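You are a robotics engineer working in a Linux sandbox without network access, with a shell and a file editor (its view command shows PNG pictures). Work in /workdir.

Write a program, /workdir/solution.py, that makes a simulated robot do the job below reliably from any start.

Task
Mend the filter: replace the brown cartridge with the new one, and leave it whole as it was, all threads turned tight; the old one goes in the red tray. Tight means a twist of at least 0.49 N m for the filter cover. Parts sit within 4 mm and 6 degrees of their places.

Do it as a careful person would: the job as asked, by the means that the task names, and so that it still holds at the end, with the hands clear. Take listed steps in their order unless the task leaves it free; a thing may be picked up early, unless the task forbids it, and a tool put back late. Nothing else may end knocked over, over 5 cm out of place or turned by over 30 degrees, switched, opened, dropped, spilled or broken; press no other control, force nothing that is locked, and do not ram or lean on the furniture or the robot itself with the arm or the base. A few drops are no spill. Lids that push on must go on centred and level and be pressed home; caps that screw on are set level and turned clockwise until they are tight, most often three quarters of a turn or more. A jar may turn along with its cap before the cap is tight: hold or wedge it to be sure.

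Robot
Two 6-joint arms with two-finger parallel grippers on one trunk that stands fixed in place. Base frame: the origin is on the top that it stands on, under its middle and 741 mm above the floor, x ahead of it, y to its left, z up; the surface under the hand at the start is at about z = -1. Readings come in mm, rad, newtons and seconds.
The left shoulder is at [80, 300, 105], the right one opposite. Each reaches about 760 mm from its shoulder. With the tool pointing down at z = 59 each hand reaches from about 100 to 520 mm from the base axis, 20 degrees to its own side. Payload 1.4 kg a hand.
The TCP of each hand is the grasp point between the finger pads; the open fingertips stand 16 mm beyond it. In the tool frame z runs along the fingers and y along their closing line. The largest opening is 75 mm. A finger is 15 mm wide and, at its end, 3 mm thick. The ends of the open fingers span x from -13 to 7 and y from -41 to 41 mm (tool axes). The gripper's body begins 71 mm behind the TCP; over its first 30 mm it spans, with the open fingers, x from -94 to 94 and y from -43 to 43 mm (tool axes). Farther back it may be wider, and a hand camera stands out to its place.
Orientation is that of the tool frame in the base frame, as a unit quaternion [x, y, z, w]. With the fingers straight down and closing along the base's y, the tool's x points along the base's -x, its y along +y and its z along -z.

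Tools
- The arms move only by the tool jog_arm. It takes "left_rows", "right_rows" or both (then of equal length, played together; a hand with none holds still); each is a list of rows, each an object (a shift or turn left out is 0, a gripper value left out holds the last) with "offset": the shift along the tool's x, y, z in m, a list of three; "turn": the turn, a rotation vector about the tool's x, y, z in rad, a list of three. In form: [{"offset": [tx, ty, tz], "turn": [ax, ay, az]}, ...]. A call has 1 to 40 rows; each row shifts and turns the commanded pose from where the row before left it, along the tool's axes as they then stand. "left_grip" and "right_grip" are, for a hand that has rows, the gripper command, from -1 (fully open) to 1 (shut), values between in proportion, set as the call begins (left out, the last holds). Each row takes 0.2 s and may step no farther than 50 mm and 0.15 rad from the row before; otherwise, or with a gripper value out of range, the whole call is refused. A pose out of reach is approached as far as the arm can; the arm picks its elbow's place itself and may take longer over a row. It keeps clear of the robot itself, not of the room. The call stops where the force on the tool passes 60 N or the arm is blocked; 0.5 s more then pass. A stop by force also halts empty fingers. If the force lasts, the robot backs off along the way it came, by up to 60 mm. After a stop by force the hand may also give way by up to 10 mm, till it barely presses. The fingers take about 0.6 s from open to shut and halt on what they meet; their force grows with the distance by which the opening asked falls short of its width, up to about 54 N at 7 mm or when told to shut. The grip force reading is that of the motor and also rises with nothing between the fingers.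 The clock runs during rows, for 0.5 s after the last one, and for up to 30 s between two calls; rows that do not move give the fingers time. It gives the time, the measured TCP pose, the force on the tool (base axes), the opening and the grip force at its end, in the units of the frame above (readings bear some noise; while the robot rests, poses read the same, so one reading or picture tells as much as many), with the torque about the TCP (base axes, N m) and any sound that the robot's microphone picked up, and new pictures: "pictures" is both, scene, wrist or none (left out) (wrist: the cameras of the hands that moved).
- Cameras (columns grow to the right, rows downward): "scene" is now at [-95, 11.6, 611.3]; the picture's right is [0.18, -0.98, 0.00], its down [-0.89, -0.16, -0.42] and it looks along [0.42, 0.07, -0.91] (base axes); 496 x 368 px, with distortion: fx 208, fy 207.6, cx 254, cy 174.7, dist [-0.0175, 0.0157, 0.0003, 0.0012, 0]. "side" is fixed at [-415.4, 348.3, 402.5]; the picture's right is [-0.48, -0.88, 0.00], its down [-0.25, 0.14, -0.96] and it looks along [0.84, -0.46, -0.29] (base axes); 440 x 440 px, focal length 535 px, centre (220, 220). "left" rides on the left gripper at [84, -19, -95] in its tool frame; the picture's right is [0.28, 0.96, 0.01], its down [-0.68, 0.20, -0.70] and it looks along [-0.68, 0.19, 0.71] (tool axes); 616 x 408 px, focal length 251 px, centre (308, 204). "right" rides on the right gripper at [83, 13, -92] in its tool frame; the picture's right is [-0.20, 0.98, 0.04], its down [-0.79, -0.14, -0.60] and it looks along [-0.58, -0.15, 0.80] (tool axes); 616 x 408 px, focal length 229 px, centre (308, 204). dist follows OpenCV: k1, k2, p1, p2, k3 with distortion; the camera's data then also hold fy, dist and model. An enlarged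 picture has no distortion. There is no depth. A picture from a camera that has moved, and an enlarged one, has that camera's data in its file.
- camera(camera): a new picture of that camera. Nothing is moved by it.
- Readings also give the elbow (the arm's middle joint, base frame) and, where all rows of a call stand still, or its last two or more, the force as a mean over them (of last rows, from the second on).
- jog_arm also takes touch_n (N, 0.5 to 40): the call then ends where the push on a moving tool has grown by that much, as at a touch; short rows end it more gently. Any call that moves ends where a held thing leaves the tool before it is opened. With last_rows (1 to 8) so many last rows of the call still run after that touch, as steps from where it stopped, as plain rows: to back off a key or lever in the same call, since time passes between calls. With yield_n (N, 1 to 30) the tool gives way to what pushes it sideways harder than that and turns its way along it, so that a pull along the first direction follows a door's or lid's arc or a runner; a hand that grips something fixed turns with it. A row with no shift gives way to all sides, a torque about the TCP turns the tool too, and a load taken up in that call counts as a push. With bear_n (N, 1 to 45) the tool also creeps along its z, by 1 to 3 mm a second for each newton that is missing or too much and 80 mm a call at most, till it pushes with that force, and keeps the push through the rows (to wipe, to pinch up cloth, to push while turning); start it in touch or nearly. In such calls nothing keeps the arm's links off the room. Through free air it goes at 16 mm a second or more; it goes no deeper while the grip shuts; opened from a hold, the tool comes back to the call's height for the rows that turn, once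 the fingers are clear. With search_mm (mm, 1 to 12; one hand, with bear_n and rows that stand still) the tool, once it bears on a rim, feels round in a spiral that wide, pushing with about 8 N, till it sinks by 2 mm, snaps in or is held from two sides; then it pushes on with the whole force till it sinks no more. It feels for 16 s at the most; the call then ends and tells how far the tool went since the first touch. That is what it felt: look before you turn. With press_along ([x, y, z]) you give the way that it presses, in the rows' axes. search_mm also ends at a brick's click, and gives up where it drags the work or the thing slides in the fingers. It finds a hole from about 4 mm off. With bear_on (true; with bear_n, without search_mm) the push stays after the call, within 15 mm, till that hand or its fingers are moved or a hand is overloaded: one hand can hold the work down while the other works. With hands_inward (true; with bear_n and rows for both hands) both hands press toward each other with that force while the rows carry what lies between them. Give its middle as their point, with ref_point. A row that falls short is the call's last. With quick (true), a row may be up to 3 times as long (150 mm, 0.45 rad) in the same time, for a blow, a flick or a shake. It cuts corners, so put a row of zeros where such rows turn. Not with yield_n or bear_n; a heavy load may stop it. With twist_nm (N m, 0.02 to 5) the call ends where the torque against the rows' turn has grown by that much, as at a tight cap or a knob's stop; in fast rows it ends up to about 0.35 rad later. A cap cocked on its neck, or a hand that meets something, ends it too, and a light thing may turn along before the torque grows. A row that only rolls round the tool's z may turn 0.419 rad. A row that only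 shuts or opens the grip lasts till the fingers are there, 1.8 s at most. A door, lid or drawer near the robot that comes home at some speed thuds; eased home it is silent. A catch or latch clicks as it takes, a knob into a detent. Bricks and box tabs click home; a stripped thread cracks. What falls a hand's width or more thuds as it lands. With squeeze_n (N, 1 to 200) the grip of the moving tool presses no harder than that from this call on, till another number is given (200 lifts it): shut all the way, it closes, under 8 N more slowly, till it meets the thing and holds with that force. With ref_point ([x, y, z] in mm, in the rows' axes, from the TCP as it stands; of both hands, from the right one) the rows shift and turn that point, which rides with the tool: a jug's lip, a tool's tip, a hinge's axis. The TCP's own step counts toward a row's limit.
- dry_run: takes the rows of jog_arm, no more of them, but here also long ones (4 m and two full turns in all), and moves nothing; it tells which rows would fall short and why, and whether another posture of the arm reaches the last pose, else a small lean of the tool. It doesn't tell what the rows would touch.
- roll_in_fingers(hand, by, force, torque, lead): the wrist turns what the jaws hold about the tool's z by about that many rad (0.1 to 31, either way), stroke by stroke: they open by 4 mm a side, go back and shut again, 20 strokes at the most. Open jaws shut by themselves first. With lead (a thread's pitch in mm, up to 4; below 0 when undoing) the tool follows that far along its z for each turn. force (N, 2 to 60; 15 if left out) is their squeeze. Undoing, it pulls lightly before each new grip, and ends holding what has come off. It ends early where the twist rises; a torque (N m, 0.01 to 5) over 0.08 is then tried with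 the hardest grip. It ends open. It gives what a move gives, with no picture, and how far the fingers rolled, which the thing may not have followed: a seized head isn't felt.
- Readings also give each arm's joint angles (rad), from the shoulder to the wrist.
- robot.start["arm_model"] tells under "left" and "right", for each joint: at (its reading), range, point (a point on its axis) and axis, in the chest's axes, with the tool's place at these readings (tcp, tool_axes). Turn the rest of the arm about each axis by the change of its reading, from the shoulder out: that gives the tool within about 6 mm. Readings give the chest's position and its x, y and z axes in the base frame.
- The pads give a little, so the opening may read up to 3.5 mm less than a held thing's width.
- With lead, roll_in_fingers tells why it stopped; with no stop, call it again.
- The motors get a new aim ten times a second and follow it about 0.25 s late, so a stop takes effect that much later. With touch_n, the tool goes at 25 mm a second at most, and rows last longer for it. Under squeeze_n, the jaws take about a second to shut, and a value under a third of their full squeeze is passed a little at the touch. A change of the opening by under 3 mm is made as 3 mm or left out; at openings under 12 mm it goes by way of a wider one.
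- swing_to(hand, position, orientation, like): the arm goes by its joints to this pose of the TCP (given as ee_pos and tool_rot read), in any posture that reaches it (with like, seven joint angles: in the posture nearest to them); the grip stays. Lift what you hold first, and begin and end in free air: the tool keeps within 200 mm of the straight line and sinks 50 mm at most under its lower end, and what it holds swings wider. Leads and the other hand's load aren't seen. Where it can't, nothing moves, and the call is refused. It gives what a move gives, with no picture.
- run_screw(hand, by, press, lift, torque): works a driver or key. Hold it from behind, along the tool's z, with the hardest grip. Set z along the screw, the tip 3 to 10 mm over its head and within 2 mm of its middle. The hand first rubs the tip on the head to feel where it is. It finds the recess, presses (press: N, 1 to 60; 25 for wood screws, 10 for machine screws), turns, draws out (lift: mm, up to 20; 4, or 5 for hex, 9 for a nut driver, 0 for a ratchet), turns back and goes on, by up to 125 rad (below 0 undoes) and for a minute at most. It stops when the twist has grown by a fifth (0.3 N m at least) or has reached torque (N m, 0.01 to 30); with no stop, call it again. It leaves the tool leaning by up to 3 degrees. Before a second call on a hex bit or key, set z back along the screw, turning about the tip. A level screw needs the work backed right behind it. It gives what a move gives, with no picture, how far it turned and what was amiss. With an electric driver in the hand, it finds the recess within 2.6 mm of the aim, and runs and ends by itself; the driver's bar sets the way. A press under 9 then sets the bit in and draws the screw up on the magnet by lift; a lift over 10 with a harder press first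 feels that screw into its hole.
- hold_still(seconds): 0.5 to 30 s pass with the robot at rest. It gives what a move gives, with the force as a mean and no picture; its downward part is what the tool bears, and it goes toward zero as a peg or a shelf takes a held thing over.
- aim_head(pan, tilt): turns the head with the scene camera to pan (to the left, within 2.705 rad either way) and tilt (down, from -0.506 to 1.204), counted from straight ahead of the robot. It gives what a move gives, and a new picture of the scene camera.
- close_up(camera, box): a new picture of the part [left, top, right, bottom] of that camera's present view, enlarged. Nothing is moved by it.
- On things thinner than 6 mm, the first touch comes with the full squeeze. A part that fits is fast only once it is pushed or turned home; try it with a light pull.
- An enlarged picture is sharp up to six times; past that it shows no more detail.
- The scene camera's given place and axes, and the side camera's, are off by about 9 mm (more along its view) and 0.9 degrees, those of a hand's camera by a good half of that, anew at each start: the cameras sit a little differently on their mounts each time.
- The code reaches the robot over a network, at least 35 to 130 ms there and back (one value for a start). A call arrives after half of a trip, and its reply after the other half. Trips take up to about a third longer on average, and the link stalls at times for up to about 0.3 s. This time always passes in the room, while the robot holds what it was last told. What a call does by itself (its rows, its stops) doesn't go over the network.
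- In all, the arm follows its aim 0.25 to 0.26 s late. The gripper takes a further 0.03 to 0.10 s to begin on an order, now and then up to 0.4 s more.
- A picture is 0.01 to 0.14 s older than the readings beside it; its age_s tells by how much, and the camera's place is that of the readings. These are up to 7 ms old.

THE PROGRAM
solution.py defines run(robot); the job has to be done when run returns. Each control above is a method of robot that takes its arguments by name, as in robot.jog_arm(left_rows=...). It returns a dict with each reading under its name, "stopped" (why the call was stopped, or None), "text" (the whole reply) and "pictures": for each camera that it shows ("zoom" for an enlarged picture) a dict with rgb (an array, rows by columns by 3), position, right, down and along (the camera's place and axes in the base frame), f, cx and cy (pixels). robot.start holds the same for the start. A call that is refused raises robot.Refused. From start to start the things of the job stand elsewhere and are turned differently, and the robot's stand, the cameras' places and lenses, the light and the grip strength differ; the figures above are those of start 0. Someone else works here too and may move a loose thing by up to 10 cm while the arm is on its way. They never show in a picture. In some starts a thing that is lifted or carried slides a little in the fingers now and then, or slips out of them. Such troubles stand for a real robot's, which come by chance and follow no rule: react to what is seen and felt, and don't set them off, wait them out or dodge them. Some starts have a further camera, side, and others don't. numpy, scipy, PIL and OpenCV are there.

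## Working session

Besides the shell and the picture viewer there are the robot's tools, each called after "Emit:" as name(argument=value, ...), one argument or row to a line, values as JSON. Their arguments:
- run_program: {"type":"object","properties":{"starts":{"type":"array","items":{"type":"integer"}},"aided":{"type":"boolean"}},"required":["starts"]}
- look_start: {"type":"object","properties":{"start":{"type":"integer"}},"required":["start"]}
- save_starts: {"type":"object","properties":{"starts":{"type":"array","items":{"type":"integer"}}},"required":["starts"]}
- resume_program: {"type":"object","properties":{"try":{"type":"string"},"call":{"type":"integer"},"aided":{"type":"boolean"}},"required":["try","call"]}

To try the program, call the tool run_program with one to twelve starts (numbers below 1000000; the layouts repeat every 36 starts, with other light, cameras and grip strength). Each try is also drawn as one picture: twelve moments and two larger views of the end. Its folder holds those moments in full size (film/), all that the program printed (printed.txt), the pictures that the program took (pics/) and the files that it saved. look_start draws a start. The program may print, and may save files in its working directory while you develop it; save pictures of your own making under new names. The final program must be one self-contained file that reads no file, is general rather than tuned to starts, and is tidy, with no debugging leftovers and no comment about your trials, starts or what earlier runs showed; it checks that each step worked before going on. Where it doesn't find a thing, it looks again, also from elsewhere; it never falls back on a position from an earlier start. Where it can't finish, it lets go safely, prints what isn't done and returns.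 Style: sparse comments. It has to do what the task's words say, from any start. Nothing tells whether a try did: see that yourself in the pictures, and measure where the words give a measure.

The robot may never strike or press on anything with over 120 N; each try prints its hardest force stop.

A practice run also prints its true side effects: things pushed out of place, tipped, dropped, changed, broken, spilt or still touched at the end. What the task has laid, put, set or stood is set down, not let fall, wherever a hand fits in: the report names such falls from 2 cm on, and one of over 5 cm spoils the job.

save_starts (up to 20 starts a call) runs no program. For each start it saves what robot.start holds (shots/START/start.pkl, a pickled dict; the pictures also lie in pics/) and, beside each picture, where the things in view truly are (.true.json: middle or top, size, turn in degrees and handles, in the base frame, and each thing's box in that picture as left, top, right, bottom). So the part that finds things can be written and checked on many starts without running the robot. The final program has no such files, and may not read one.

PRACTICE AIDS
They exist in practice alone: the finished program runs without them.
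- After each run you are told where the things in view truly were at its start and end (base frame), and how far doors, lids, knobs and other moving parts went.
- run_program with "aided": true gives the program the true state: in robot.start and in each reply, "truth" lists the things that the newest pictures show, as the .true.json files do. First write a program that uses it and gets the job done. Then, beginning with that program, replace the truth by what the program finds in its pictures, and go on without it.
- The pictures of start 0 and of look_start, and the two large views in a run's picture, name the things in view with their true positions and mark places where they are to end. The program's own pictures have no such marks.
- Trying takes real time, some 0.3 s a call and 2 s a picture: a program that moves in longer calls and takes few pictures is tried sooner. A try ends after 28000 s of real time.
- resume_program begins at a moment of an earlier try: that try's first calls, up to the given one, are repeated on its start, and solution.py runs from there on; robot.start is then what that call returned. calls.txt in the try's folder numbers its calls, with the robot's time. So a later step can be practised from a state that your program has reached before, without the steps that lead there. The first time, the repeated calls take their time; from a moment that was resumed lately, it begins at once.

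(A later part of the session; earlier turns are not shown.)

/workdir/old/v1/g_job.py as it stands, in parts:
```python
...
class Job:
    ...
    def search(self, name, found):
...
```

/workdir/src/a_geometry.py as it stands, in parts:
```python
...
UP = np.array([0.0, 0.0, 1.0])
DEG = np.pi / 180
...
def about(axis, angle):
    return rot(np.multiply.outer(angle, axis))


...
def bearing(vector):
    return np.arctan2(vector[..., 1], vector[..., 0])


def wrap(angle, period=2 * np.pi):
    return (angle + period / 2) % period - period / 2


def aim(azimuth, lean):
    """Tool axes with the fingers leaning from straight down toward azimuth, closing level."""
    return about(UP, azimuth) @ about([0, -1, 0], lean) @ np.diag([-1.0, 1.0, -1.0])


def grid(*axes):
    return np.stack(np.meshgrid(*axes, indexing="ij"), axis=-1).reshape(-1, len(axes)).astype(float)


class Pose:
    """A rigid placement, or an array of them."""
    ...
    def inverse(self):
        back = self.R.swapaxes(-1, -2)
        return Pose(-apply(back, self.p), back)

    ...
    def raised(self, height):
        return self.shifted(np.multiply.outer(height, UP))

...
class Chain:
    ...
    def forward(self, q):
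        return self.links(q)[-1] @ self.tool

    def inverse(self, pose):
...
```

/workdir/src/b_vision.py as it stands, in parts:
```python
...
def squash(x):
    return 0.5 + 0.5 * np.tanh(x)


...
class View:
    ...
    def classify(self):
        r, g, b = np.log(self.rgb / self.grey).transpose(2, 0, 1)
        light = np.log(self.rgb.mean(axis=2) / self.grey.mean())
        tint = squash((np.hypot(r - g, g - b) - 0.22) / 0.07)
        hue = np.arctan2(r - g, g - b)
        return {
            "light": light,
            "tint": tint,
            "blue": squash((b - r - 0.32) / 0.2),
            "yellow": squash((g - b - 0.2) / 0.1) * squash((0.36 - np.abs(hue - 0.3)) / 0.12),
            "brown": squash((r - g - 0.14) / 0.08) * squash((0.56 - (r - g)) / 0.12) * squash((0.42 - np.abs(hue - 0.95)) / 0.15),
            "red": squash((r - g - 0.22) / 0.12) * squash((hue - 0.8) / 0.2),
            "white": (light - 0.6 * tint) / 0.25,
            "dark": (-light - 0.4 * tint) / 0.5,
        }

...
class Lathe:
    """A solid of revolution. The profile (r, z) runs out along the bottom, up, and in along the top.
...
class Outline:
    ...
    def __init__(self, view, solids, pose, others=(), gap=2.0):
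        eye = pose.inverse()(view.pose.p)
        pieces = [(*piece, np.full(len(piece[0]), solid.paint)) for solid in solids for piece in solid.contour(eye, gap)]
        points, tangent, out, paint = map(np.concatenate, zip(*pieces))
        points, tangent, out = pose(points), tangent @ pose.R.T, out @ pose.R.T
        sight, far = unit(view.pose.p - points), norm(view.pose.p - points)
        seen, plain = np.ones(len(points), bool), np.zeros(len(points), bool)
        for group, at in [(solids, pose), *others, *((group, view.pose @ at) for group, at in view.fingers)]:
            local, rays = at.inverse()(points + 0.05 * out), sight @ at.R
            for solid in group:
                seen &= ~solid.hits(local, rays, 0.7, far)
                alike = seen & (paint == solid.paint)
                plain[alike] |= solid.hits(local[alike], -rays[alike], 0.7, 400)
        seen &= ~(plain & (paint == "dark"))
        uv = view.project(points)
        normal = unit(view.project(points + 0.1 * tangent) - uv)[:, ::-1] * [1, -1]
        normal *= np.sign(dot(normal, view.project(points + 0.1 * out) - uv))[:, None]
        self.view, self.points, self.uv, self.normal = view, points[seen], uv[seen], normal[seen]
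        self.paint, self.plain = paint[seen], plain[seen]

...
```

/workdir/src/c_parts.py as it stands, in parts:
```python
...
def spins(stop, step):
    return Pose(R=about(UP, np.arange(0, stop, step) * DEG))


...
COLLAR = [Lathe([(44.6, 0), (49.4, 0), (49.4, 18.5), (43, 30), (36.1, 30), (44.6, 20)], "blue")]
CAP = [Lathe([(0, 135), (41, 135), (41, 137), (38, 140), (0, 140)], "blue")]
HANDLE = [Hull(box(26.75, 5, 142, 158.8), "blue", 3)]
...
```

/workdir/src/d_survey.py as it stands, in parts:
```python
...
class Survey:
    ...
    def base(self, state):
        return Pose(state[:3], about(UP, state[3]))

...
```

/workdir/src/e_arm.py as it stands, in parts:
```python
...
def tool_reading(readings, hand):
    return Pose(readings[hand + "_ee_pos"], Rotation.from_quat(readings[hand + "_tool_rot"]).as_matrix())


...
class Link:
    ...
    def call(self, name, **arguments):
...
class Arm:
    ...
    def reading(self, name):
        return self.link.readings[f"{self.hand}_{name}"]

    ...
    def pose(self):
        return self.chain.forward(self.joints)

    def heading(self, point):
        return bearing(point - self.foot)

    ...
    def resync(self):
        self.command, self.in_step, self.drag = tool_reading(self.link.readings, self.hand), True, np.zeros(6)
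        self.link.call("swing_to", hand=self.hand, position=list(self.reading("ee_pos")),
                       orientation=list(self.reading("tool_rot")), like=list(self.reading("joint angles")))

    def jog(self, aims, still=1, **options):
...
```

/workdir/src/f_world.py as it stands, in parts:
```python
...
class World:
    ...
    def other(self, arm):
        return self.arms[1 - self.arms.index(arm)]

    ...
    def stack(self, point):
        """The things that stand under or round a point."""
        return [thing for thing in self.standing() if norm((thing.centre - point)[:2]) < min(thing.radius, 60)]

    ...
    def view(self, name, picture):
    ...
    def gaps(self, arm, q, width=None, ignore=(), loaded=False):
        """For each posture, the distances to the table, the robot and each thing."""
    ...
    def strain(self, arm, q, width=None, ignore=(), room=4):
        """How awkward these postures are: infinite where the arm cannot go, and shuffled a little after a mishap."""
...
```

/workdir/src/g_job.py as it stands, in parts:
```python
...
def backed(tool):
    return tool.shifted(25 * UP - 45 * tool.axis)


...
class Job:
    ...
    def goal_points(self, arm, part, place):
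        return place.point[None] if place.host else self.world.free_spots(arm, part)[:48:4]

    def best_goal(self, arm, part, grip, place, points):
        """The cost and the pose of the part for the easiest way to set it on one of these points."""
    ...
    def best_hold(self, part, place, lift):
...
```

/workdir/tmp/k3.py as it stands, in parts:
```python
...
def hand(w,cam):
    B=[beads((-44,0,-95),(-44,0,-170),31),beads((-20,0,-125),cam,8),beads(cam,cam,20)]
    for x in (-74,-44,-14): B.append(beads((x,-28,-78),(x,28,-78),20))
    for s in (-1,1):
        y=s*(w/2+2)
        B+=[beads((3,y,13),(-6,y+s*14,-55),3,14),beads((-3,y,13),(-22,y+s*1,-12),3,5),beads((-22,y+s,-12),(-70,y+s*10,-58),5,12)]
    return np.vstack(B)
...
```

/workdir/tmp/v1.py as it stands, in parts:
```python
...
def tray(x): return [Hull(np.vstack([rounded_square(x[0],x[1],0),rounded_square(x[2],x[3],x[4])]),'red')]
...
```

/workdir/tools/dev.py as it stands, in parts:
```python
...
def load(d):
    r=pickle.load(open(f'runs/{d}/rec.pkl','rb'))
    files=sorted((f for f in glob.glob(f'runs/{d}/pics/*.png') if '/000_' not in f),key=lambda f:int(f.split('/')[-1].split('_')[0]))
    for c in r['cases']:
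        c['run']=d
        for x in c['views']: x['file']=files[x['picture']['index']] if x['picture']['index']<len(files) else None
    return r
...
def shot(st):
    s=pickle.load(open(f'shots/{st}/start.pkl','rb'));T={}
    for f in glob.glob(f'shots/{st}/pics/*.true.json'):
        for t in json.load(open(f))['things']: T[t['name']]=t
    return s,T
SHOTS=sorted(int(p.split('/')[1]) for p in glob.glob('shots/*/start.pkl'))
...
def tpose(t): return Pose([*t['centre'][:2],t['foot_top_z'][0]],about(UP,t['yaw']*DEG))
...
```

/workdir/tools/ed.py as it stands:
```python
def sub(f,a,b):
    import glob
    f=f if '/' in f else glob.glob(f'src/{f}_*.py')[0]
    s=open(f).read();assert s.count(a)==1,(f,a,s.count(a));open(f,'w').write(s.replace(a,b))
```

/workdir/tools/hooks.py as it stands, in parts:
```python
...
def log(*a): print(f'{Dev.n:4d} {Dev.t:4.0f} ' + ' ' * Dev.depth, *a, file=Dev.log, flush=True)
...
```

```bash
cd /workdir && python3 - <<'E'
exec(open('tools/dev.py').read())
for s in (0,37,39,42,45,48,55):
    r=load(f'017_start{s}');N=max(r['snaps'])
    for h in ('left','right'):
        print(s,h[0],' '.join(f"{np.abs(r['snaps'][n][h]['trim'][1].mean(0)).max()/DEG:.1f}" for n in range(40,N,30)),'| fr',(np.diff(-r['snaps'][330][h]['trim'][1],axis=0)[0]/2/DEG).round(1),'bias',(r['snaps'][330][h]['trim'][1].mean(0)/DEG).round(1))
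E
grep -A1 'File' runs/017_start47/log.txt | grep -v -e '^--' -e 'try: r' -e ', in g$' | tail -n 12 | cut -c1-160
```

```text
0 l 0.3 0.2 0.2 0.3 0.4 0.5 0.2 0.2 0.2 0.2 0.2 0.2 0.5 0.4 0.5 0.3 0.4 | fr [ 0.2  0.2 -0.   0.4 -0.  -0.1] bias [-0.1  0.  -0.2 -0.2 -0.2  0.1]
0 r 0.1 0.2 0.2 0.1 0.2 0.2 0.5 0.2 0.2 0.3 0.2 0.4 0.4 0.4 0.4 0.3 0.4 | fr [ 0.1  0.1  0.2  0.  -0.2  0. ] bias [-0.1 -0.2 -0.1  0.  -0.2  0. ]
37 l 0.2 0.3 0.2 0.3 0.4 0.8 0.6 0.6 0.6 0.6 0.6 0.6 0.7 0.8 1.1 1.2 1.2 1.2 1.2 1.2 1.2 | fr [ 0.   0.  -0.  -0.   0.2  0. ] bias [-0.1 -0.2 -0.6  0.1 -0.1  0. ]
37 r 0.2 0.2 0.4 0.6 0.5 0.5 0.5 0.3 0.3 0.5 0.6 0.7 0.7 0.3 0.2 0.2 0.3 0.2 0.2 0.3 0.2 | fr [-0.1 -0.   0.2  0.  -0.  -0.2] bias [ 0.2 -0.2 -0.5  0.3  0.1 -0. ]
39 l 0.1 0.2 0.3 0.5 0.5 0.8 0.6 0.6 0.6 0.6 0.6 1.0 0.8 0.8 0.8 0.9 | fr [-0.   0.2  0.2  0.2 -0.2 -0.2] bias [ 0.3 -0.  -0.6 -0.1  0.3  0.2]
39 r 0.1 0.2 0.2 0.5 0.5 0.5 0.6 0.3 0.3 0.3 0.2 0.3 0.3 0.4 0.5 0.6 | fr [-0.   0.   0.   0.3  0.  -0.2] bias [-0.  -0.  -0.1 -0.1 -0.2  0.1]
42 l 0.2 0.4 0.5 0.4 0.4 0.7 0.4 0.4 0.4 0.4 0.4 0.5 0.7 0.4 0.3 0.4 | fr [ 0.1  0.2  0.1  0.3 -0.2 -0.2] bias [ 0.  -0.2 -0.4 -0.3  0.   0. ]
42 r 0.2 0.2 0.2 0.2 0.2 0.3 0.2 0.4 0.5 0.5 0.5 0.5 0.5 0.8 0.7 0.9 | fr [ 0.   0.1 -0.   0.1  0.1 -0.2] bias [-0.3 -0.3 -0.2  0.4 -0.2 -0.3]
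45 l 0.3 0.4 0.3 0.3 0.4 0.5 0.4 0.5 0.4 0.4 0.4 0.4 0.4 0.3 0.6 0.8 0.5 | fr [-0.   0.1  0.   0.2  0.1 -0.2] bias [-0.1 -0.4  0.3 -0.4  0.  -0.1]
45 r 0.1 0.2 0.2 0.3 0.2 0.3 0.3 0.4 0.4 0.3 0.5 0.4 0.4 0.4 0.6 0.4 0.6 | fr [ 0.   0.  -0.   0.1 -0.3 -0.1] bias [ 0.3 -0.4  0.2 -0.3  0.3  0.2]
48 l 0.2 0.3 0.3 0.2 0.7 0.7 0.7 0.7 0.7 0.7 0.8 1.1 1.1 1.0 1.1 1.2 1.2 | fr [-0.2  0.1  0.3 -0.1 -0.2 -0.1] bias [ 0.2 -0.4 -0.5  0.4 -0.1 -0.1]
48 r 0.3 0.2 0.2 0.5 0.4 0.5 0.5 0.5 0.7 0.5 0.5 0.5 0.5 0.3 0.4 0.4 0.6 | fr [ 0.1  0.2 -0.2  0.1 -0.1 -0.1] bias [-0.5 -0.   0.3 -0.4 -0.4 -0.3]
55 l 0.2 0.3 0.4 0.4 0.4 0.4 0.3 0.4 0.3 0.2 0.4 0.4 0.3 0.4 0.6 0.6 0.6 0.6 | fr [ 0.1  0.3  0.   0.3  0.2 -0.1] bias [-0.2 -0.3 -0.2  0.3 -0.2 -0.2]
55 r 0.2 0.2 0.2 0.2 0.2 0.2 0.2 0.2 0.2 0.2 0.2 0.1 0.1 0.1 0.2 0.2 0.2 0.3 | fr [ 0.   0.1 -0.5  0.  -0.1  0.1] bias [-0.  -0.1  0.2 -0.1  0.  -0. ]
  File "solution.py", line 408, in __init__
    self.pose = guess.shifted(self.best_shift(outlines, 3 * np.array([level, level, height])))
  File "solution.py", line 429, in best_shift
    score = sum(outline.scores(shifts, 0.6 * step) for outline in outlines)
  File "solution.py", line 429, in <genexpr>
    score = sum(outline.scores(shifts, 0.6 * step) for outline in outlines)
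  File "solution.py", line 376, in scores
    shown = view.shows(points)
  File "solution.py", line 225, in shows
    return self.inside(uv) & (self.depth(points) < self.sample(self.robot_depth, uv))
  File "solution.py", line 232, in sample
    return cv2.remap(image, places, None, cv2.INTER_LINEAR, borderMode=cv2.BORDER_REPLICATE).reshape(uv.shape[:-1] + image.shape[2:])
```

```bash
cd /workdir && for s in 0 37 39 42 45 48 49 51 55; do echo -n "$s: "; awk '/ snug $/{on=1;printf "["} on&&/follow>/{for(i=1;i<=NF;i++) if($i~/^Tz/||$i~/^w[0-9]/) printf "%s ",substr($i,2+($i~/^Tz/))} /snug>/{on=0;printf "%s] ",$NF}' runs/017_start$s/log.txt; echo; done; for s in 0 37 39 42 45 48 49 51 55 53; do echo -n "$s: "; grep -h 'peel>' runs/017_start$s/log.txt | awk '{printf "%s/%s z%s ",$5,$6,$9}';  awk '/ engage /{on=1} on&&/touch_down>|comes_up>/{printf "%s%s ",substr($3,1,1),substr($4,1,1)} /engage>/{on=0}' runs/017_start$s/log.txt; echo; done; python3 tools/cases.py '017_*' "thing in ('guide plug','cover','red tray','new cartridge','old cartridge') and cam!='scene' and 0.2<q<0.68 and c['length']>60" 9 60 | cut -c1-160
```

```text
0: True] 
37: False] False] False] False] False] False] True] 
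39: True] 
42: True] 
45: True] 
48: True] 
49: True] 
51: False] True] 
55: True] 
0: 0.93/0.93 z81] tT cF 
37: 0.86/0.80 z80] tT cF 
39: 0.88/0.77 z75] tT cF 
42: 0.87/0.83 z76] tT cF 
45: 0.72/0.66 z79] tT cT tT cT tT cT tT cF 
48: 0.93/0.91 z78] tT cF 
49: 0.98/0.89 z77] tT cF 
51: 0.79/0.54 z74] tT cF 
55: 0.91/0.80 z78] tT cF 
53: 0.67/0.60 z95] 
('cover', 'wrist', False) 3 old [0.59 0.59 0.59] new [0.59 0.59 0.59 0.67] shift [0. 0.]
('cover', 'wrist', True) 4 old [0.46 0.47 0.52] new [0.46 0.47 0.52 0.68] shift [0. 0.]
('guide plug', 'wrist', False) 1 old [0.49 0.49 0.49] new [0.49 0.49 0.49 0.49] shift [0. 0.]
```

View /workdir/tmp/a.png

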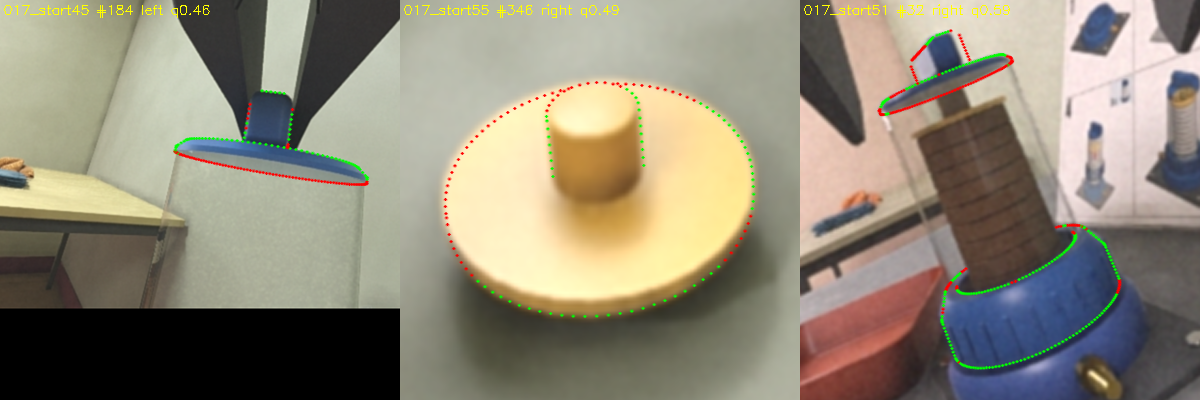

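```bash
cd /workdir && cat > tools/snug.py <<'E'
import re,sys,glob
for f in sorted(glob.glob(f'runs/{sys.argv[1]}/log.txt')):
    on=0;o=''
    for l in open(f):
        if re.search(r' snug\s*$',l): on=1;o+='['
        elif 'snug>' in l: on=0;o+=l.split()[-1][0]+'] '
        elif on and (m:=re.search(r'\]([\d.]+) F.*Tz(\S+) w(\d+)',l)): o+=f"{m[2]}/{m[1]}"+(f"w{m[3]}" if int(m[3])>16 else '')+' '
    print(f.split('/')[1],o[-260:])
E
python3 tools/snug.py '017_*'; python3 - <<'E'
exec(open('tools/ed.py').read())
sub('b','''            "yellow": squash((g - b - 0.2) / 0.1) * squash((0.36 - np.abs(hue - 0.3)) / 0.12),''',
'''            "yellow": squash((g - b - 0.2 + 0.15 * glare) / 0.1) * squash((0.36 + 0.5 * glare - np.abs(hue - 0.3)) / 0.12),''')
sub('b','''        hue = np.arctan2(r - g, g - b)
''','''        hue, glare = np.arctan2(r - g, g - b), squash((self.rgb[..., 0] - 235) / 15)
''')
sub('b','''        seen, plain = np.ones(len(points), bool), np.zeros(len(points), bool)''','''        seen, plain = paint != "none", np.zeros(len(points), bool)''')
sub('b','''3 * np.array([level, level, height])))''','''np.minimum(3 * np.array([level, level, height]), 63)))''')
sub('c','''(38, 140), (0, 140)], "blue")]''','''(38, 140), (0, 140)], "blue"), Lathe([(0, 133), (39, 133), (39, 135), (0, 135)], "none")]''')
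sub('e','''        self.command, self.in_step, self.drag = tool_reading(self.link.readings, self.hand), True, np.zeros(6)
        self.link.call("swing_to", hand=self.hand, position=list(self.reading("ee_pos")),
                       orientation=list(self.reading("tool_rot")), like=list(self.reading("joint angles")))
''','''        """Sets the robot's commanded pose to the measured one; stops and twist limits shift it."""
        here = tool_reading(self.link.readings, self.hand)
        with contextlib.suppress(Trouble):
            self.link.call("swing_to", hand=self.hand, position=list(self.reading("ee_pos")),
                           orientation=list(self.reading("tool_rot")), like=list(self.reading("joint angles")))
            self.in_step = False
        if not self.in_step:
            self.command, self.in_step, self.drag = here, True, np.zeros(6)
''')
E
python3 tools/cases.py '017_*' "thing in ('guide plug','cover') and 0.2<q<0.8 and c['length']>60" 0 150 | cut -c1-160
cat > tmp/p2.py <<'E'
exec(open('tools/dev.py').read())
class R: Refused=KeyError
for st in SHOTS:
    s,T=shot(st);r=R();r.start=s;J=Job(r);w=J.world
    for th,n in ((w.cover,'filter cover'),(w.plug,'yellow guide plug'),(w.old,'brown cartridge'),(w.new,'cartridge'),(w.tray,'red tray')): th.pose=tpose(T[n])
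    w.leaflet.pose=tpose(T['leaflet'])@Pose(R=about(UP,np.pi/2));w.survey.state[:4]=[*w.cover.pose.p[:2],w.tray.pose.p[2],w.cover.pose.yaw];w.base.pose=w.survey.base(w.survey.state)
    def setq(a,q):
        P=a.chain.forward(q);w.link.readings[a.hand+'_ee_pos']=P.p;w.link.readings[a.hand+'_tool_rot']=Rotation.from_matrix(P.R).as_quat()
    for a in w.arms: setq(a,a.rest)
    w.overview=w.view('scene',s['pictures']['scene'])
    a,hold,width=J.best_hold(w.cover,J.aside,145);w.cover.pose=J.best_goal(a,w.cover,hold.inverse(),J.aside,J.goal_points(a,w.cover,J.aside))[1]
    out=[]
    for h in w.arms:
        o=w.other(h);ax=w.old.pose.p
        az,lean,z=grid(np.arange(0,360,15)*DEG,np.array([55,65,75,85])*DEG,[85,100]).T
        tools=Pose(ax+z[:,None]*UP,aim(az,lean))
        cost=sum(w.strain(h,h.chain.inverse(p),75,w.stack(ax)) for p in (tools,backed(tools)))+30*np.cos(az-o.heading(ax))+((lean-75*DEG)/(5*DEG))**2+(z-85)/3
        k=cost.argmin();setq(h,h.chain.inverse(tools[k]));w.link.readings[h.hand+'_gripper_width']=75
        best=[]
        for hold in w.plug.holds:
            t=w.plug.pose@spins(360,15)@hold
            c=sum(w.strain(o,o.chain.inverse(p),50,w.stack(ax)) for p in (t,backed(t),t.raised(35)));j=c.argmin()
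            best.append((c[j],w.gaps(o,o.chain.inverse(t[j])[None],50)[0,1]+15,bearing(t[j].axis)/DEG,180-hold.tilt/DEG))
        b=min(best)
        out.append(f"hold {h.hand[0]} c{cost[k]:.0f} az{wrap(az[k])/DEG:.0f} ln{lean[k]/DEG:.0f} z{z[k]:.0f}; plug c{b[0]:.0f} gap{b[1]:.0f} az{b[2]:.0f} ln{b[3]:.0f}".ljust(62));setq(h,h.rest)
    print(st,' | '.join(out))
E
python3 tmp/p2.py
```

```text
017_start0 T] 
017_start37 F] F] F] F] F] F] T] 
017_start39 T] 
017_start42 T] 
017_start45 T] 
017_start47 
017_start48 T] 
017_start49 T] 
017_start51 F] T] 
017_start53 
017_start55 T] 
('cover', 'scene', False) 1 old [0.74 0.74 0.74] new [0.74 0.74 0.74 0.74] shift [0. 0.]
('cover', 'scene', True) 12 old [0.72 0.72 0.74] new [0.72 0.73 0.75 0.79] shift [0.   0.07]
('cover', 'wrist', False) 21 old [0.59 0.67 0.75] new [0.59 0.67 0.75 0.79] shift [0. 0.]
('cover', 'wrist', True) 6 old [0.46 0.47 0.62] new [0.46 0.47 0.62 0.79] shift [0. 0.]
('guide plug', 'wrist', False) 1 old [0.49 0.49 0.49] new [0.51 0.51 0.51 0.51] shift [0.35 0.35]
0 hold l c-8 az-105 ln65 z85; plug cinf gap-33 az-58 ln45        | hold r c-17 az90 ln65 z85; plug cinf gap-14 az-58 ln25        
1 hold l c2 az-75 ln65 z100; plug cinf gap146 az-88 ln45         | hold r c-13 az120 ln65 z85; plug cinf gap-13 az-88 ln25       
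2 hold l c-14 az-90 ln65 z85; plug cinf gap92 az-86 ln45         | hold r c-14 az90 ln65 z85; plug cinf gap-2 az-86 ln25         
3 hold l c-10 az-105 ln65 z100; plug cinf gap-49 az-99 ln25      | hold r c-11 az105 ln65 z85; plug cinf gap-12 az-99 ln25       
4 hold l c-15 az-105 ln65 z85; plug cinf gap-43 az-98 ln25       | hold r c5 az45 ln65 z85; plug cinf gap-15 az-98 ln25          
5 hold l c-18 az-105 ln65 z85; plug cinf gap-50 az-93 ln25       | hold r c1 az45 ln65 z85; plug cinf gap-15 az-93 ln25          
6 hold l c-8 az-105 ln65 z100; plug cinf gap-51 az-101 ln45      | hold r c-10 az75 ln65 z85; plug cinf gap3 az-101 ln35         
7 hold l c-16 az-105 ln65 z85; plug cinf gap-52 az-96 ln25       | hold r c-7 az60 ln65 z85; plug cinf gap-12 az-96 ln25         
8 hold l c-5 az-90 ln65 z100; plug cinf gap81 az-90 ln45         | hold r c-5 az60 ln75 z85; plug cinf gap4 az-90 ln25           
9 hold l c-14 az-105 ln65 z85; plug cinf gap-29 az-86 ln35       | hold r c18 az15 ln75 z85; plug cinf gap-18 az-86 ln45         
10 hold l c-16 az-105 ln65 z85; plug cinf gap-49 az-99 ln25       | hold r c-15 az90 ln65 z85; plug cinf gap-5 az-99 ln25         
11 hold l c-11 az-105 ln65 z85; plug cinf gap-37 az-81 ln45       | hold r c3 az45 ln75 z100; plug cinf gap-4 az-81 ln45          
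12 hold l c-15 az-105 ln65 z85; plug cinf gap-49 az-100 ln25      | hold r c-13 az75 ln75 z85; plug cinf gap8 az-100 ln25         
13 hold l c-11 az-105 ln65 z85; plug cinf gap-49 az-96 ln25       | hold r c39 az75 ln55 z100; plug cinf gap-25 az-96 ln25        
15 hold l c-12 az-120 ln65 z85; plug cinf gap-66 az-100 ln45      | hold r c-2 az90 ln65 z85; plug cinf gap-6 az-100 ln25         
16 hold l c-10 az-105 ln65 z100; plug cinf gap-49 az-104 ln45     | hold r c16 az60 ln65 z100; plug cinf gap-15 az-104 ln25       
17 hold l c-10 az-75 ln75 z100; plug cinf gap154 az-90 ln45       | hold r c-10 az105 ln65 z85; plug cinf gap-8 az-90 ln25        
18 hold l c-10 az-90 ln65 z85; plug cinf gap135 az-95 ln45        | hold r c-14 az105 ln65 z85; plug cinf gap-11 az-95 ln25       
19 hold l c-19 az-90 ln65 z85; plug cinf gap-34 az-124 ln35       | hold r c-18 az90 ln65 z85; plug cinf gap-15 az-124 ln25       
```

```bash
cd /workdir && ls && wc -l src/*.py tools/*
```

```text
old
pics
runs
shots
solution.py
src
start0
tmp
tools
   156 src/a_geometry.py
   315 src/b_vision.py
   138 src/c_parts.py
    62 src/d_survey.py
   199 src/e_arm.py
   267 src/f_world.py
   564 src/g_job.py
    11 tools/build.py
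    24 tools/cases.py
    40 tools/dev.py
     4 tools/ed.py
    23 tools/geom.py
   126 tools/hooks.py
     3 tools/lg.sh
    14 tools/mont.py
     8 tools/snug.py
     2 tools/tr.sh
    10 tools/truth.py
    22 tools/xbuild.py
  1988 total
```

```bash
cd /workdir && cat src/a_geometry.py src/e_arm.py
```

```text
"""Replaces the cartridge of the water filter."""
import contextlib
import itertools

import cv2
import numpy as np
from scipy.sparse.csgraph import dijkstra
from scipy.spatial import ConvexHull
from scipy.spatial.transform import Rotation

UP = np.array([0.0, 0.0, 1.0])
DEG = np.pi / 180


# ---------------------------------------------------------------- geometry (mm, rad)

def norm(a):
    return np.linalg.norm(a, axis=-1)


def dot(a, b):
    return np.sum(a * b, axis=-1)


def unit(a):
    return a / (norm(a)[..., None] + 1e-12)


def rot(vector):
    return Rotation.from_rotvec(np.reshape(vector, (-1, 3))).as_matrix().reshape(np.shape(vector) + (3,))


def rotvec(R):
    return Rotation.from_matrix(np.array(R)).as_rotvec()


def about(axis, angle):
    return rot(np.multiply.outer(angle, axis))


def apply(R, vector):
    return (R @ vector[..., None])[..., 0]


def angle_about(axis, a, b):
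    return np.arctan2(dot(axis, np.cross(a, b)), dot(a, b) - dot(axis, a) * dot(axis, b))


def bearing(vector):
    return np.arctan2(vector[..., 1], vector[..., 0])


def wrap(angle, period=2 * np.pi):
    return (angle + period / 2) % period - period / 2


def aim(azimuth, lean):
    """Tool axes with the fingers leaning from straight down toward azimuth, closing level."""
    return about(UP, azimuth) @ about([0, -1, 0], lean) @ np.diag([-1.0, 1.0, -1.0])


def grid(*axes):
    return np.stack(np.meshgrid(*axes, indexing="ij"), axis=-1).reshape(-1, len(axes)).astype(float)


class Pose:
    """A rigid placement, or an array of them."""

    def __init__(self, p=(0, 0, 0), R=np.eye(3)):
        shape = np.broadcast_shapes(np.shape(p)[:-1], np.shape(R)[:-2])
        self.p, self.R = np.zeros(shape + (3,)) + p, np.zeros(shape + (3, 3)) + R

    def __matmul__(self, other):
        return Pose(self.p + apply(self.R, other.p), self.R @ other.R)

    def __call__(self, points):
        return points @ self.R.swapaxes(-1, -2) + (self.p if np.ndim(points) == 1 else self.p[..., None, :])

    def __getitem__(self, k):
        return Pose(self.p[k], self.R[k])

    def __len__(self):
        return len(self.p)

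    @property
    def axis(self):
        return self.R[..., 2]

    @property
    def yaw(self):
        return bearing(self.R[..., 0])

    @property
    def tilt(self):
        return np.arccos(np.clip(self.R[..., 2, 2], -1, 1))

    def inverse(self):
        back = self.R.swapaxes(-1, -2)
        return Pose(-apply(back, self.p), back)

    def shifted(self, d):
        return Pose(self.p + d, self.R)

    def raised(self, height):
        return self.shifted(np.multiply.outer(height, UP))

    def turned(self, vector, centre):
        R = rot(vector)
        return Pose(centre + apply(R, self.p - centre), R @ self.R)

    def step_to(self, other, pivot=(0, 0, 0)):
        return np.r_[other(pivot) - self(pivot), rotvec(other.R @ self.R.T)]


class Chain:
    """Kinematics of one arm: a vertical joint, three parallel ones and two that cross at the wrist."""

    def __init__(self, start, hand):
        model = start["arm_model"][hand]
        chest = Pose(start["chest position"], np.transpose(start["chest axes"]))
        real = norm(model["axis"]) > 0.5
        self.home = np.array(model["at"])[real]
        self.low, self.high = np.array(model["range"])[real].T
        self.points = chest(np.array(model["point"])[real])
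        self.axes = unit(np.array(model["axis"])[real]) @ chest.R.T
        self.tool = chest @ Pose(model["tcp"], rot(rotvec(np.transpose(model["tool_axes"]))))
        self.points[4:] = self.points[5] + self.axes[5] * dot(self.axes[5], self.points[4] - self.points[5])

    def links(self, q):
        turns = (Pose().turned(np.multiply.outer(q[..., j] - self.home[j], self.axes[j]), self.points[j]) for j in range(6))
        return list(itertools.accumulate(turns, Pose.__matmul__))

    def forward(self, q):
        return self.links(q)[-1] @ self.tool

    def inverse(self, pose):
        (foot, shoulder, elbow, pitch, wrist, _), (upright, side, _, _, across, roll) = self.points, self.axes
        move = pose @ self.tool.inverse()
        swing = angle_about(upright, wrist - foot, move(wrist) - foot)
        move = Pose().turned(np.multiply.outer(-swing, upright), foot) @ move
        bend = angle_about(side, roll, move.R @ roll)
        rest = about(side, -bend) @ move.R
        wave = angle_about(across, roll, rest @ roll)
        twist = angle_about(roll, across, about(across, -wave) @ rest @ across)
        reach = move(wrist) - about(side, bend) @ (wrist - pitch) - shoulder
        upper, fore = elbow - shoulder, pitch - elbow
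        cos = (dot(reach, reach) - upper @ upper - fore @ fore) / (2 * norm(upper) * norm(fore))
        fold = np.arccos(np.clip(cos, -1, 1)) - angle_about(side, upper, fore)
        lift = angle_about(side, upper + about(side, fold) @ fore, reach)
        fold = np.where(np.abs(cos) < 0.995, fold, -np.pi)
        return self.home + np.stack([swing, lift, fold, wrap(bend - lift - fold + 1.5) - 1.5, wave, twist], axis=-1)

    def margin(self, q):
        return np.minimum(q - self.low, self.high - q).min(axis=-1)


# ---------------------------------------------------------------- moving an arm

class Trouble(Exception):
    """A step did not work out."""


def tool_reading(readings, hand):
    return Pose(readings[hand + "_ee_pos"], Rotation.from_quat(readings[hand + "_tool_rot"]).as_matrix())


def beads(a, b, radius, end_radius=None):
    ends = np.r_[a, radius], np.r_[b, end_radius or radius]
    return np.linspace(*ends, int(norm(ends[1] - ends[0]) / max(1.2 * radius, 18)) + 2)


def carried(pose, balls):
    centres = pose(balls[:, :3])
    return np.concatenate([centres, np.broadcast_to(balls[:, 3:], centres.shape[:-1] + (1,))], axis=-1)


def between(balls, others):
    square = dot(balls[..., :3], balls[..., :3])[..., None] - 2 * balls[..., :3] @ others[:, :3].T + dot(others[:, :3], others[:, :3])
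    return (np.sqrt(np.abs(square)) - others[:, 3] - balls[..., 3:]).min(axis=(-1, -2))


class Link:
    def __init__(self, robot):
        self.robot, self.readings = robot, dict(robot.start)

    def call(self, name, **arguments):
        try:
            reply = getattr(self.robot, name)(**arguments)
        except self.robot.Refused as refusal:
            raise Trouble(f"{name} was refused: {refusal}") from refusal
        self.readings.update(reply)
        return reply


class Arm:
    """One arm, in corrected joint angles. Its commands lead by the joints' friction, backlash and sag."""

    FRICTION = np.array([0.43, 0.14, 1.15, 1.3, 1.0, 0.85]) * DEG
    FRICTION_PER_REACH = np.array([0, 0.00295, 0, 0, 0, 0]) * DEG
    BACKLASH = np.array([0.2, 0.03, 0.03, 0.07, 0.16, 0.11]) * DEG
    STIFFNESS = np.array([75, 75, 75, 10, 10, 10]) * 1000.0
    LEVERS = np.array([350, 350, 300, 200, 170, 120])
    OPEN = 75.0

    def __init__(self, hand, link, survey):
        self.hand, self.link, self.survey, self.chain = hand, link, survey, survey.chains[hand]
        self.foot, self.lens = self.chain.points[0], survey.mounts[hand]
        self.command, self.in_step, self.shut = tool_reading(link.readings, hand), True, False
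        self.drag, self.play, self.trim = np.zeros(6), np.zeros(6), np.zeros((2, 6))
        self.load = self.grip = None
        self.faults = 0
        foot, shoulder, elbow, pitch, wrist = self.chain.points[:5]
        crest = elbow + 55 * np.cross(unit(pitch - elbow), self.chain.axes[1])
        motor = wrist - 55 * self.chain.axes[4] * np.sign(self.chain.axes[4] @ self.chain.tool.R[:, 0])
        self.limbs = [beads(foot - 25 * UP, shoulder, 46), beads(shoulder, elbow, 40, 46), beads(crest, pitch, 42, 38), beads(wrist, motor, 38)]
        self.rest = self.chain.inverse(Pose(self.foot * [1, 1, 0] + [240, 0, 300], aim(0.0, 55 * DEG)))

    def reading(self, name):
        return self.link.readings[f"{self.hand}_{name}"]

    @property
    def width(self):
        return self.reading("gripper_width")

    @property
    def gripping(self):
        return self.shut and self.width > 6

    @property
    def joints(self):
        return self.chain.inverse(tool_reading(self.link.readings, self.hand)) + self.survey.offsets(self.hand) - self.play

    @property
    def pose(self):
        return self.chain.forward(self.joints)

    def heading(self, point):
        return bearing(point - self.foot)

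    def reach(self, q):
        return norm((self.chain.links(q)[3](self.chain.points[4]) - self.foot)[..., :2])

    def slack(self, q):
        """How far these postures are from the joint limits and from singular ones (rad)."""
        limits = np.minimum(self.chain.margin(q) - 0.02, self.chain.margin(q - self.survey.offsets(self.hand)) - 0.04)
        return np.min([limits, (self.reach(q) - 60) / 300, np.sin(q[..., 4]) - 0.3, (q[..., 2] - 0.55) / 2], axis=0)

    def reaches(self, poses):
        return self.slack(self.chain.inverse(poses)).min() > min(self.slack(self.joints), 0) - 0.03

    def hand_balls(self, width):
        camera = self.lens([0, 0, -13])
        balls = [beads((-44, 0, -95), (-44, 0, -135), 32), beads((-15, 0, -130), camera, 9), [np.r_[camera, 22]],
                 beads((-14, -26, -78), (-14, 26, -78), 20), beads((-72, -22, -88), (-72, 22, -88), 26)]
        for side in (-1, 1):
            y = side * (width / 2 + 2)
            balls += [beads((3, y, 13), (-5, y + 16 * side, -54), 3, 16), beads((-3, y, 13), (-40, y + 6 * side, -40), 3, 10),
                      beads((-50, y + 12 * side, -54), (-80, y + 14 * side, -60), 15)]
        return np.vstack(balls)

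    def balls(self, q, width=None):
        """Balls that cover the base, the three links and the hand."""
        links = self.chain.links(q)
        hand = carried(links[5] @ self.chain.tool, self.hand_balls(width or self.width))
        return [carried(link, limb) for link, limb in zip(links, self.limbs)] + [hand]

    def directions(self):
        return (1 + np.outer([1, -1], self.drag)) / 2

    def lead(self, q, push):
        """How far the command has to lie beyond a posture, for the hand to get there and push down with that force."""
        rise = (self.chain.forward(q + 1e-3 * np.eye(6)).p[:, 2] - self.chain.forward(q).p[2]) / 1e-3
        sag = ((self.load.weight if self.load else 0) - push) * rise / self.STIFFNESS
        friction = self.FRICTION + self.FRICTION_PER_REACH * self.reach(q) + self.BACKLASH
        return sag + self.drag * friction + np.sum(self.directions() * self.trim, axis=0)

    def resync(self):
        """Sets the robot's commanded pose to the measured one; stops and twist limits shift it."""
        here = tool_reading(self.link.readings, self.hand)
        with contextlib.suppress(Trouble):
            self.link.call("swing_to", hand=self.hand, position=list(self.reading("ee_pos")),
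                           orientation=list(self.reading("tool_rot")), like=list(self.reading("joint angles")))
            self.in_step = False
        if not self.in_step:
            self.command, self.in_step, self.drag = here, True, np.zeros(6)

    def jog(self, aims, still=1, **options):
        """Moves the command through these joint angles. Returns why it stopped early, if it did."""
        if not self.in_step:
            self.resync()
        rows = []
        for q in aims:
            goal = self.chain.forward(np.clip(q - self.survey.offsets(self.hand), self.chain.low + 0.01, self.chain.high - 0.01))
            step = self.command.inverse() @ goal
            turn = rotvec(step.R)
            n = int(max(norm(step.p) / 48, norm(turn) / 0.145)) + 1
            rows += [{"offset": (step.p @ rot(turn * k / n) / n / 1000).tolist(), "turn": (turn / n).tolist()} for k in range(n)]
            self.command = goal
        rows += [{}] * still
        for k in range(0, len(rows), 40):
            self.in_step = False
            reply = self.link.call("jog_arm", **{self.hand + "_rows": rows[k:k + 40]}, **options)
            if reply["stopped"] or "out of reach" in reply["text"]:
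                return reply["stopped"] or "out of reach"
            self.in_step = True
        return None

    def follow(self, waypoints, pace, free=True, push=0.0, **options):
        """Goes through joint waypoints at up to pace mm a row. In free air it has to arrive, and learns from its miss."""
        if not self.in_step:
            self.resync()
        corners = np.vstack([self.joints, waypoints])
        along = np.r_[0, np.cumsum(norm(np.diff(corners, axis=0) * self.LEVERS) + 1e-6)]
        eased = (1 - np.cos(np.linspace(0, np.pi, int(1.3 * along[-1] / pace) + 2))) / 2
        path = np.column_stack([np.interp(eased * along[-1], along, column) for column in corners.T])
        aims = []
        for q, step in zip(path[1:], np.diff(path, axis=0)):
            self.drag = np.clip(self.drag + step / (0.12 * DEG), -1, 1)
            aims.append(q + self.lead(q, push))
        self.survey.drift(self.hand, along[-1] / 300)
        stopped = self.jog(aims, **options)
        for step in np.diff(path + np.outer(eased, self.joints - path[-1]), axis=0):
            self.play = np.clip(self.play + step, -self.BACKLASH, self.BACKLASH)
        if self.load and not self.gripping:
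            raise Trouble(f"the {self.load.name} slipped out of the {self.hand} hand")
        if free:
            if stopped or norm(self.pose.p - self.chain.forward(path[-1]).p) > 22:
                raise Trouble(f"the {self.hand} arm fell short: {stopped or 'held up'}")
            self.trim += 0.5 * self.directions() * np.clip(path[-1] - self.joints, -DEG, DEG)
            self.trim = np.clip(self.trim, -1.2 * DEG, 1.2 * DEG)

    def move(self, goal, pace=12, **options):
        start = self.pose
        step = np.outer(np.linspace(0, 1, 7)[1:], start.step_to(goal))
        line = start.turned(step[:, 3:], start.p).shifted(step[:, :3])
        if not self.reaches(line):
            raise Trouble(f"the {self.hand} arm cannot reach that far")
        self.follow(self.chain.inverse(line), pace, **options)

    def settle(self, goal, tolerance=1.5):
        for _ in range(4):
            miss = self.pose.step_to(goal, self.grip.p if self.load else np.zeros(3))
            if norm(miss[:3]) < tolerance and norm(miss[3:]) < 0.5 * DEG * tolerance:
                break
            self.move(goal)

    def relax(self):
        self.drag = np.zeros(6)
        self.jog([self.joints + self.play], still=0)

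    def fingers(self, width, squeeze=200):
        self.shut = width == 0
        self.jog([], still=3, squeeze_n=squeeze, **{self.hand + "_grip": 1 - 2 * min(width / self.OPEN, 1)})
```

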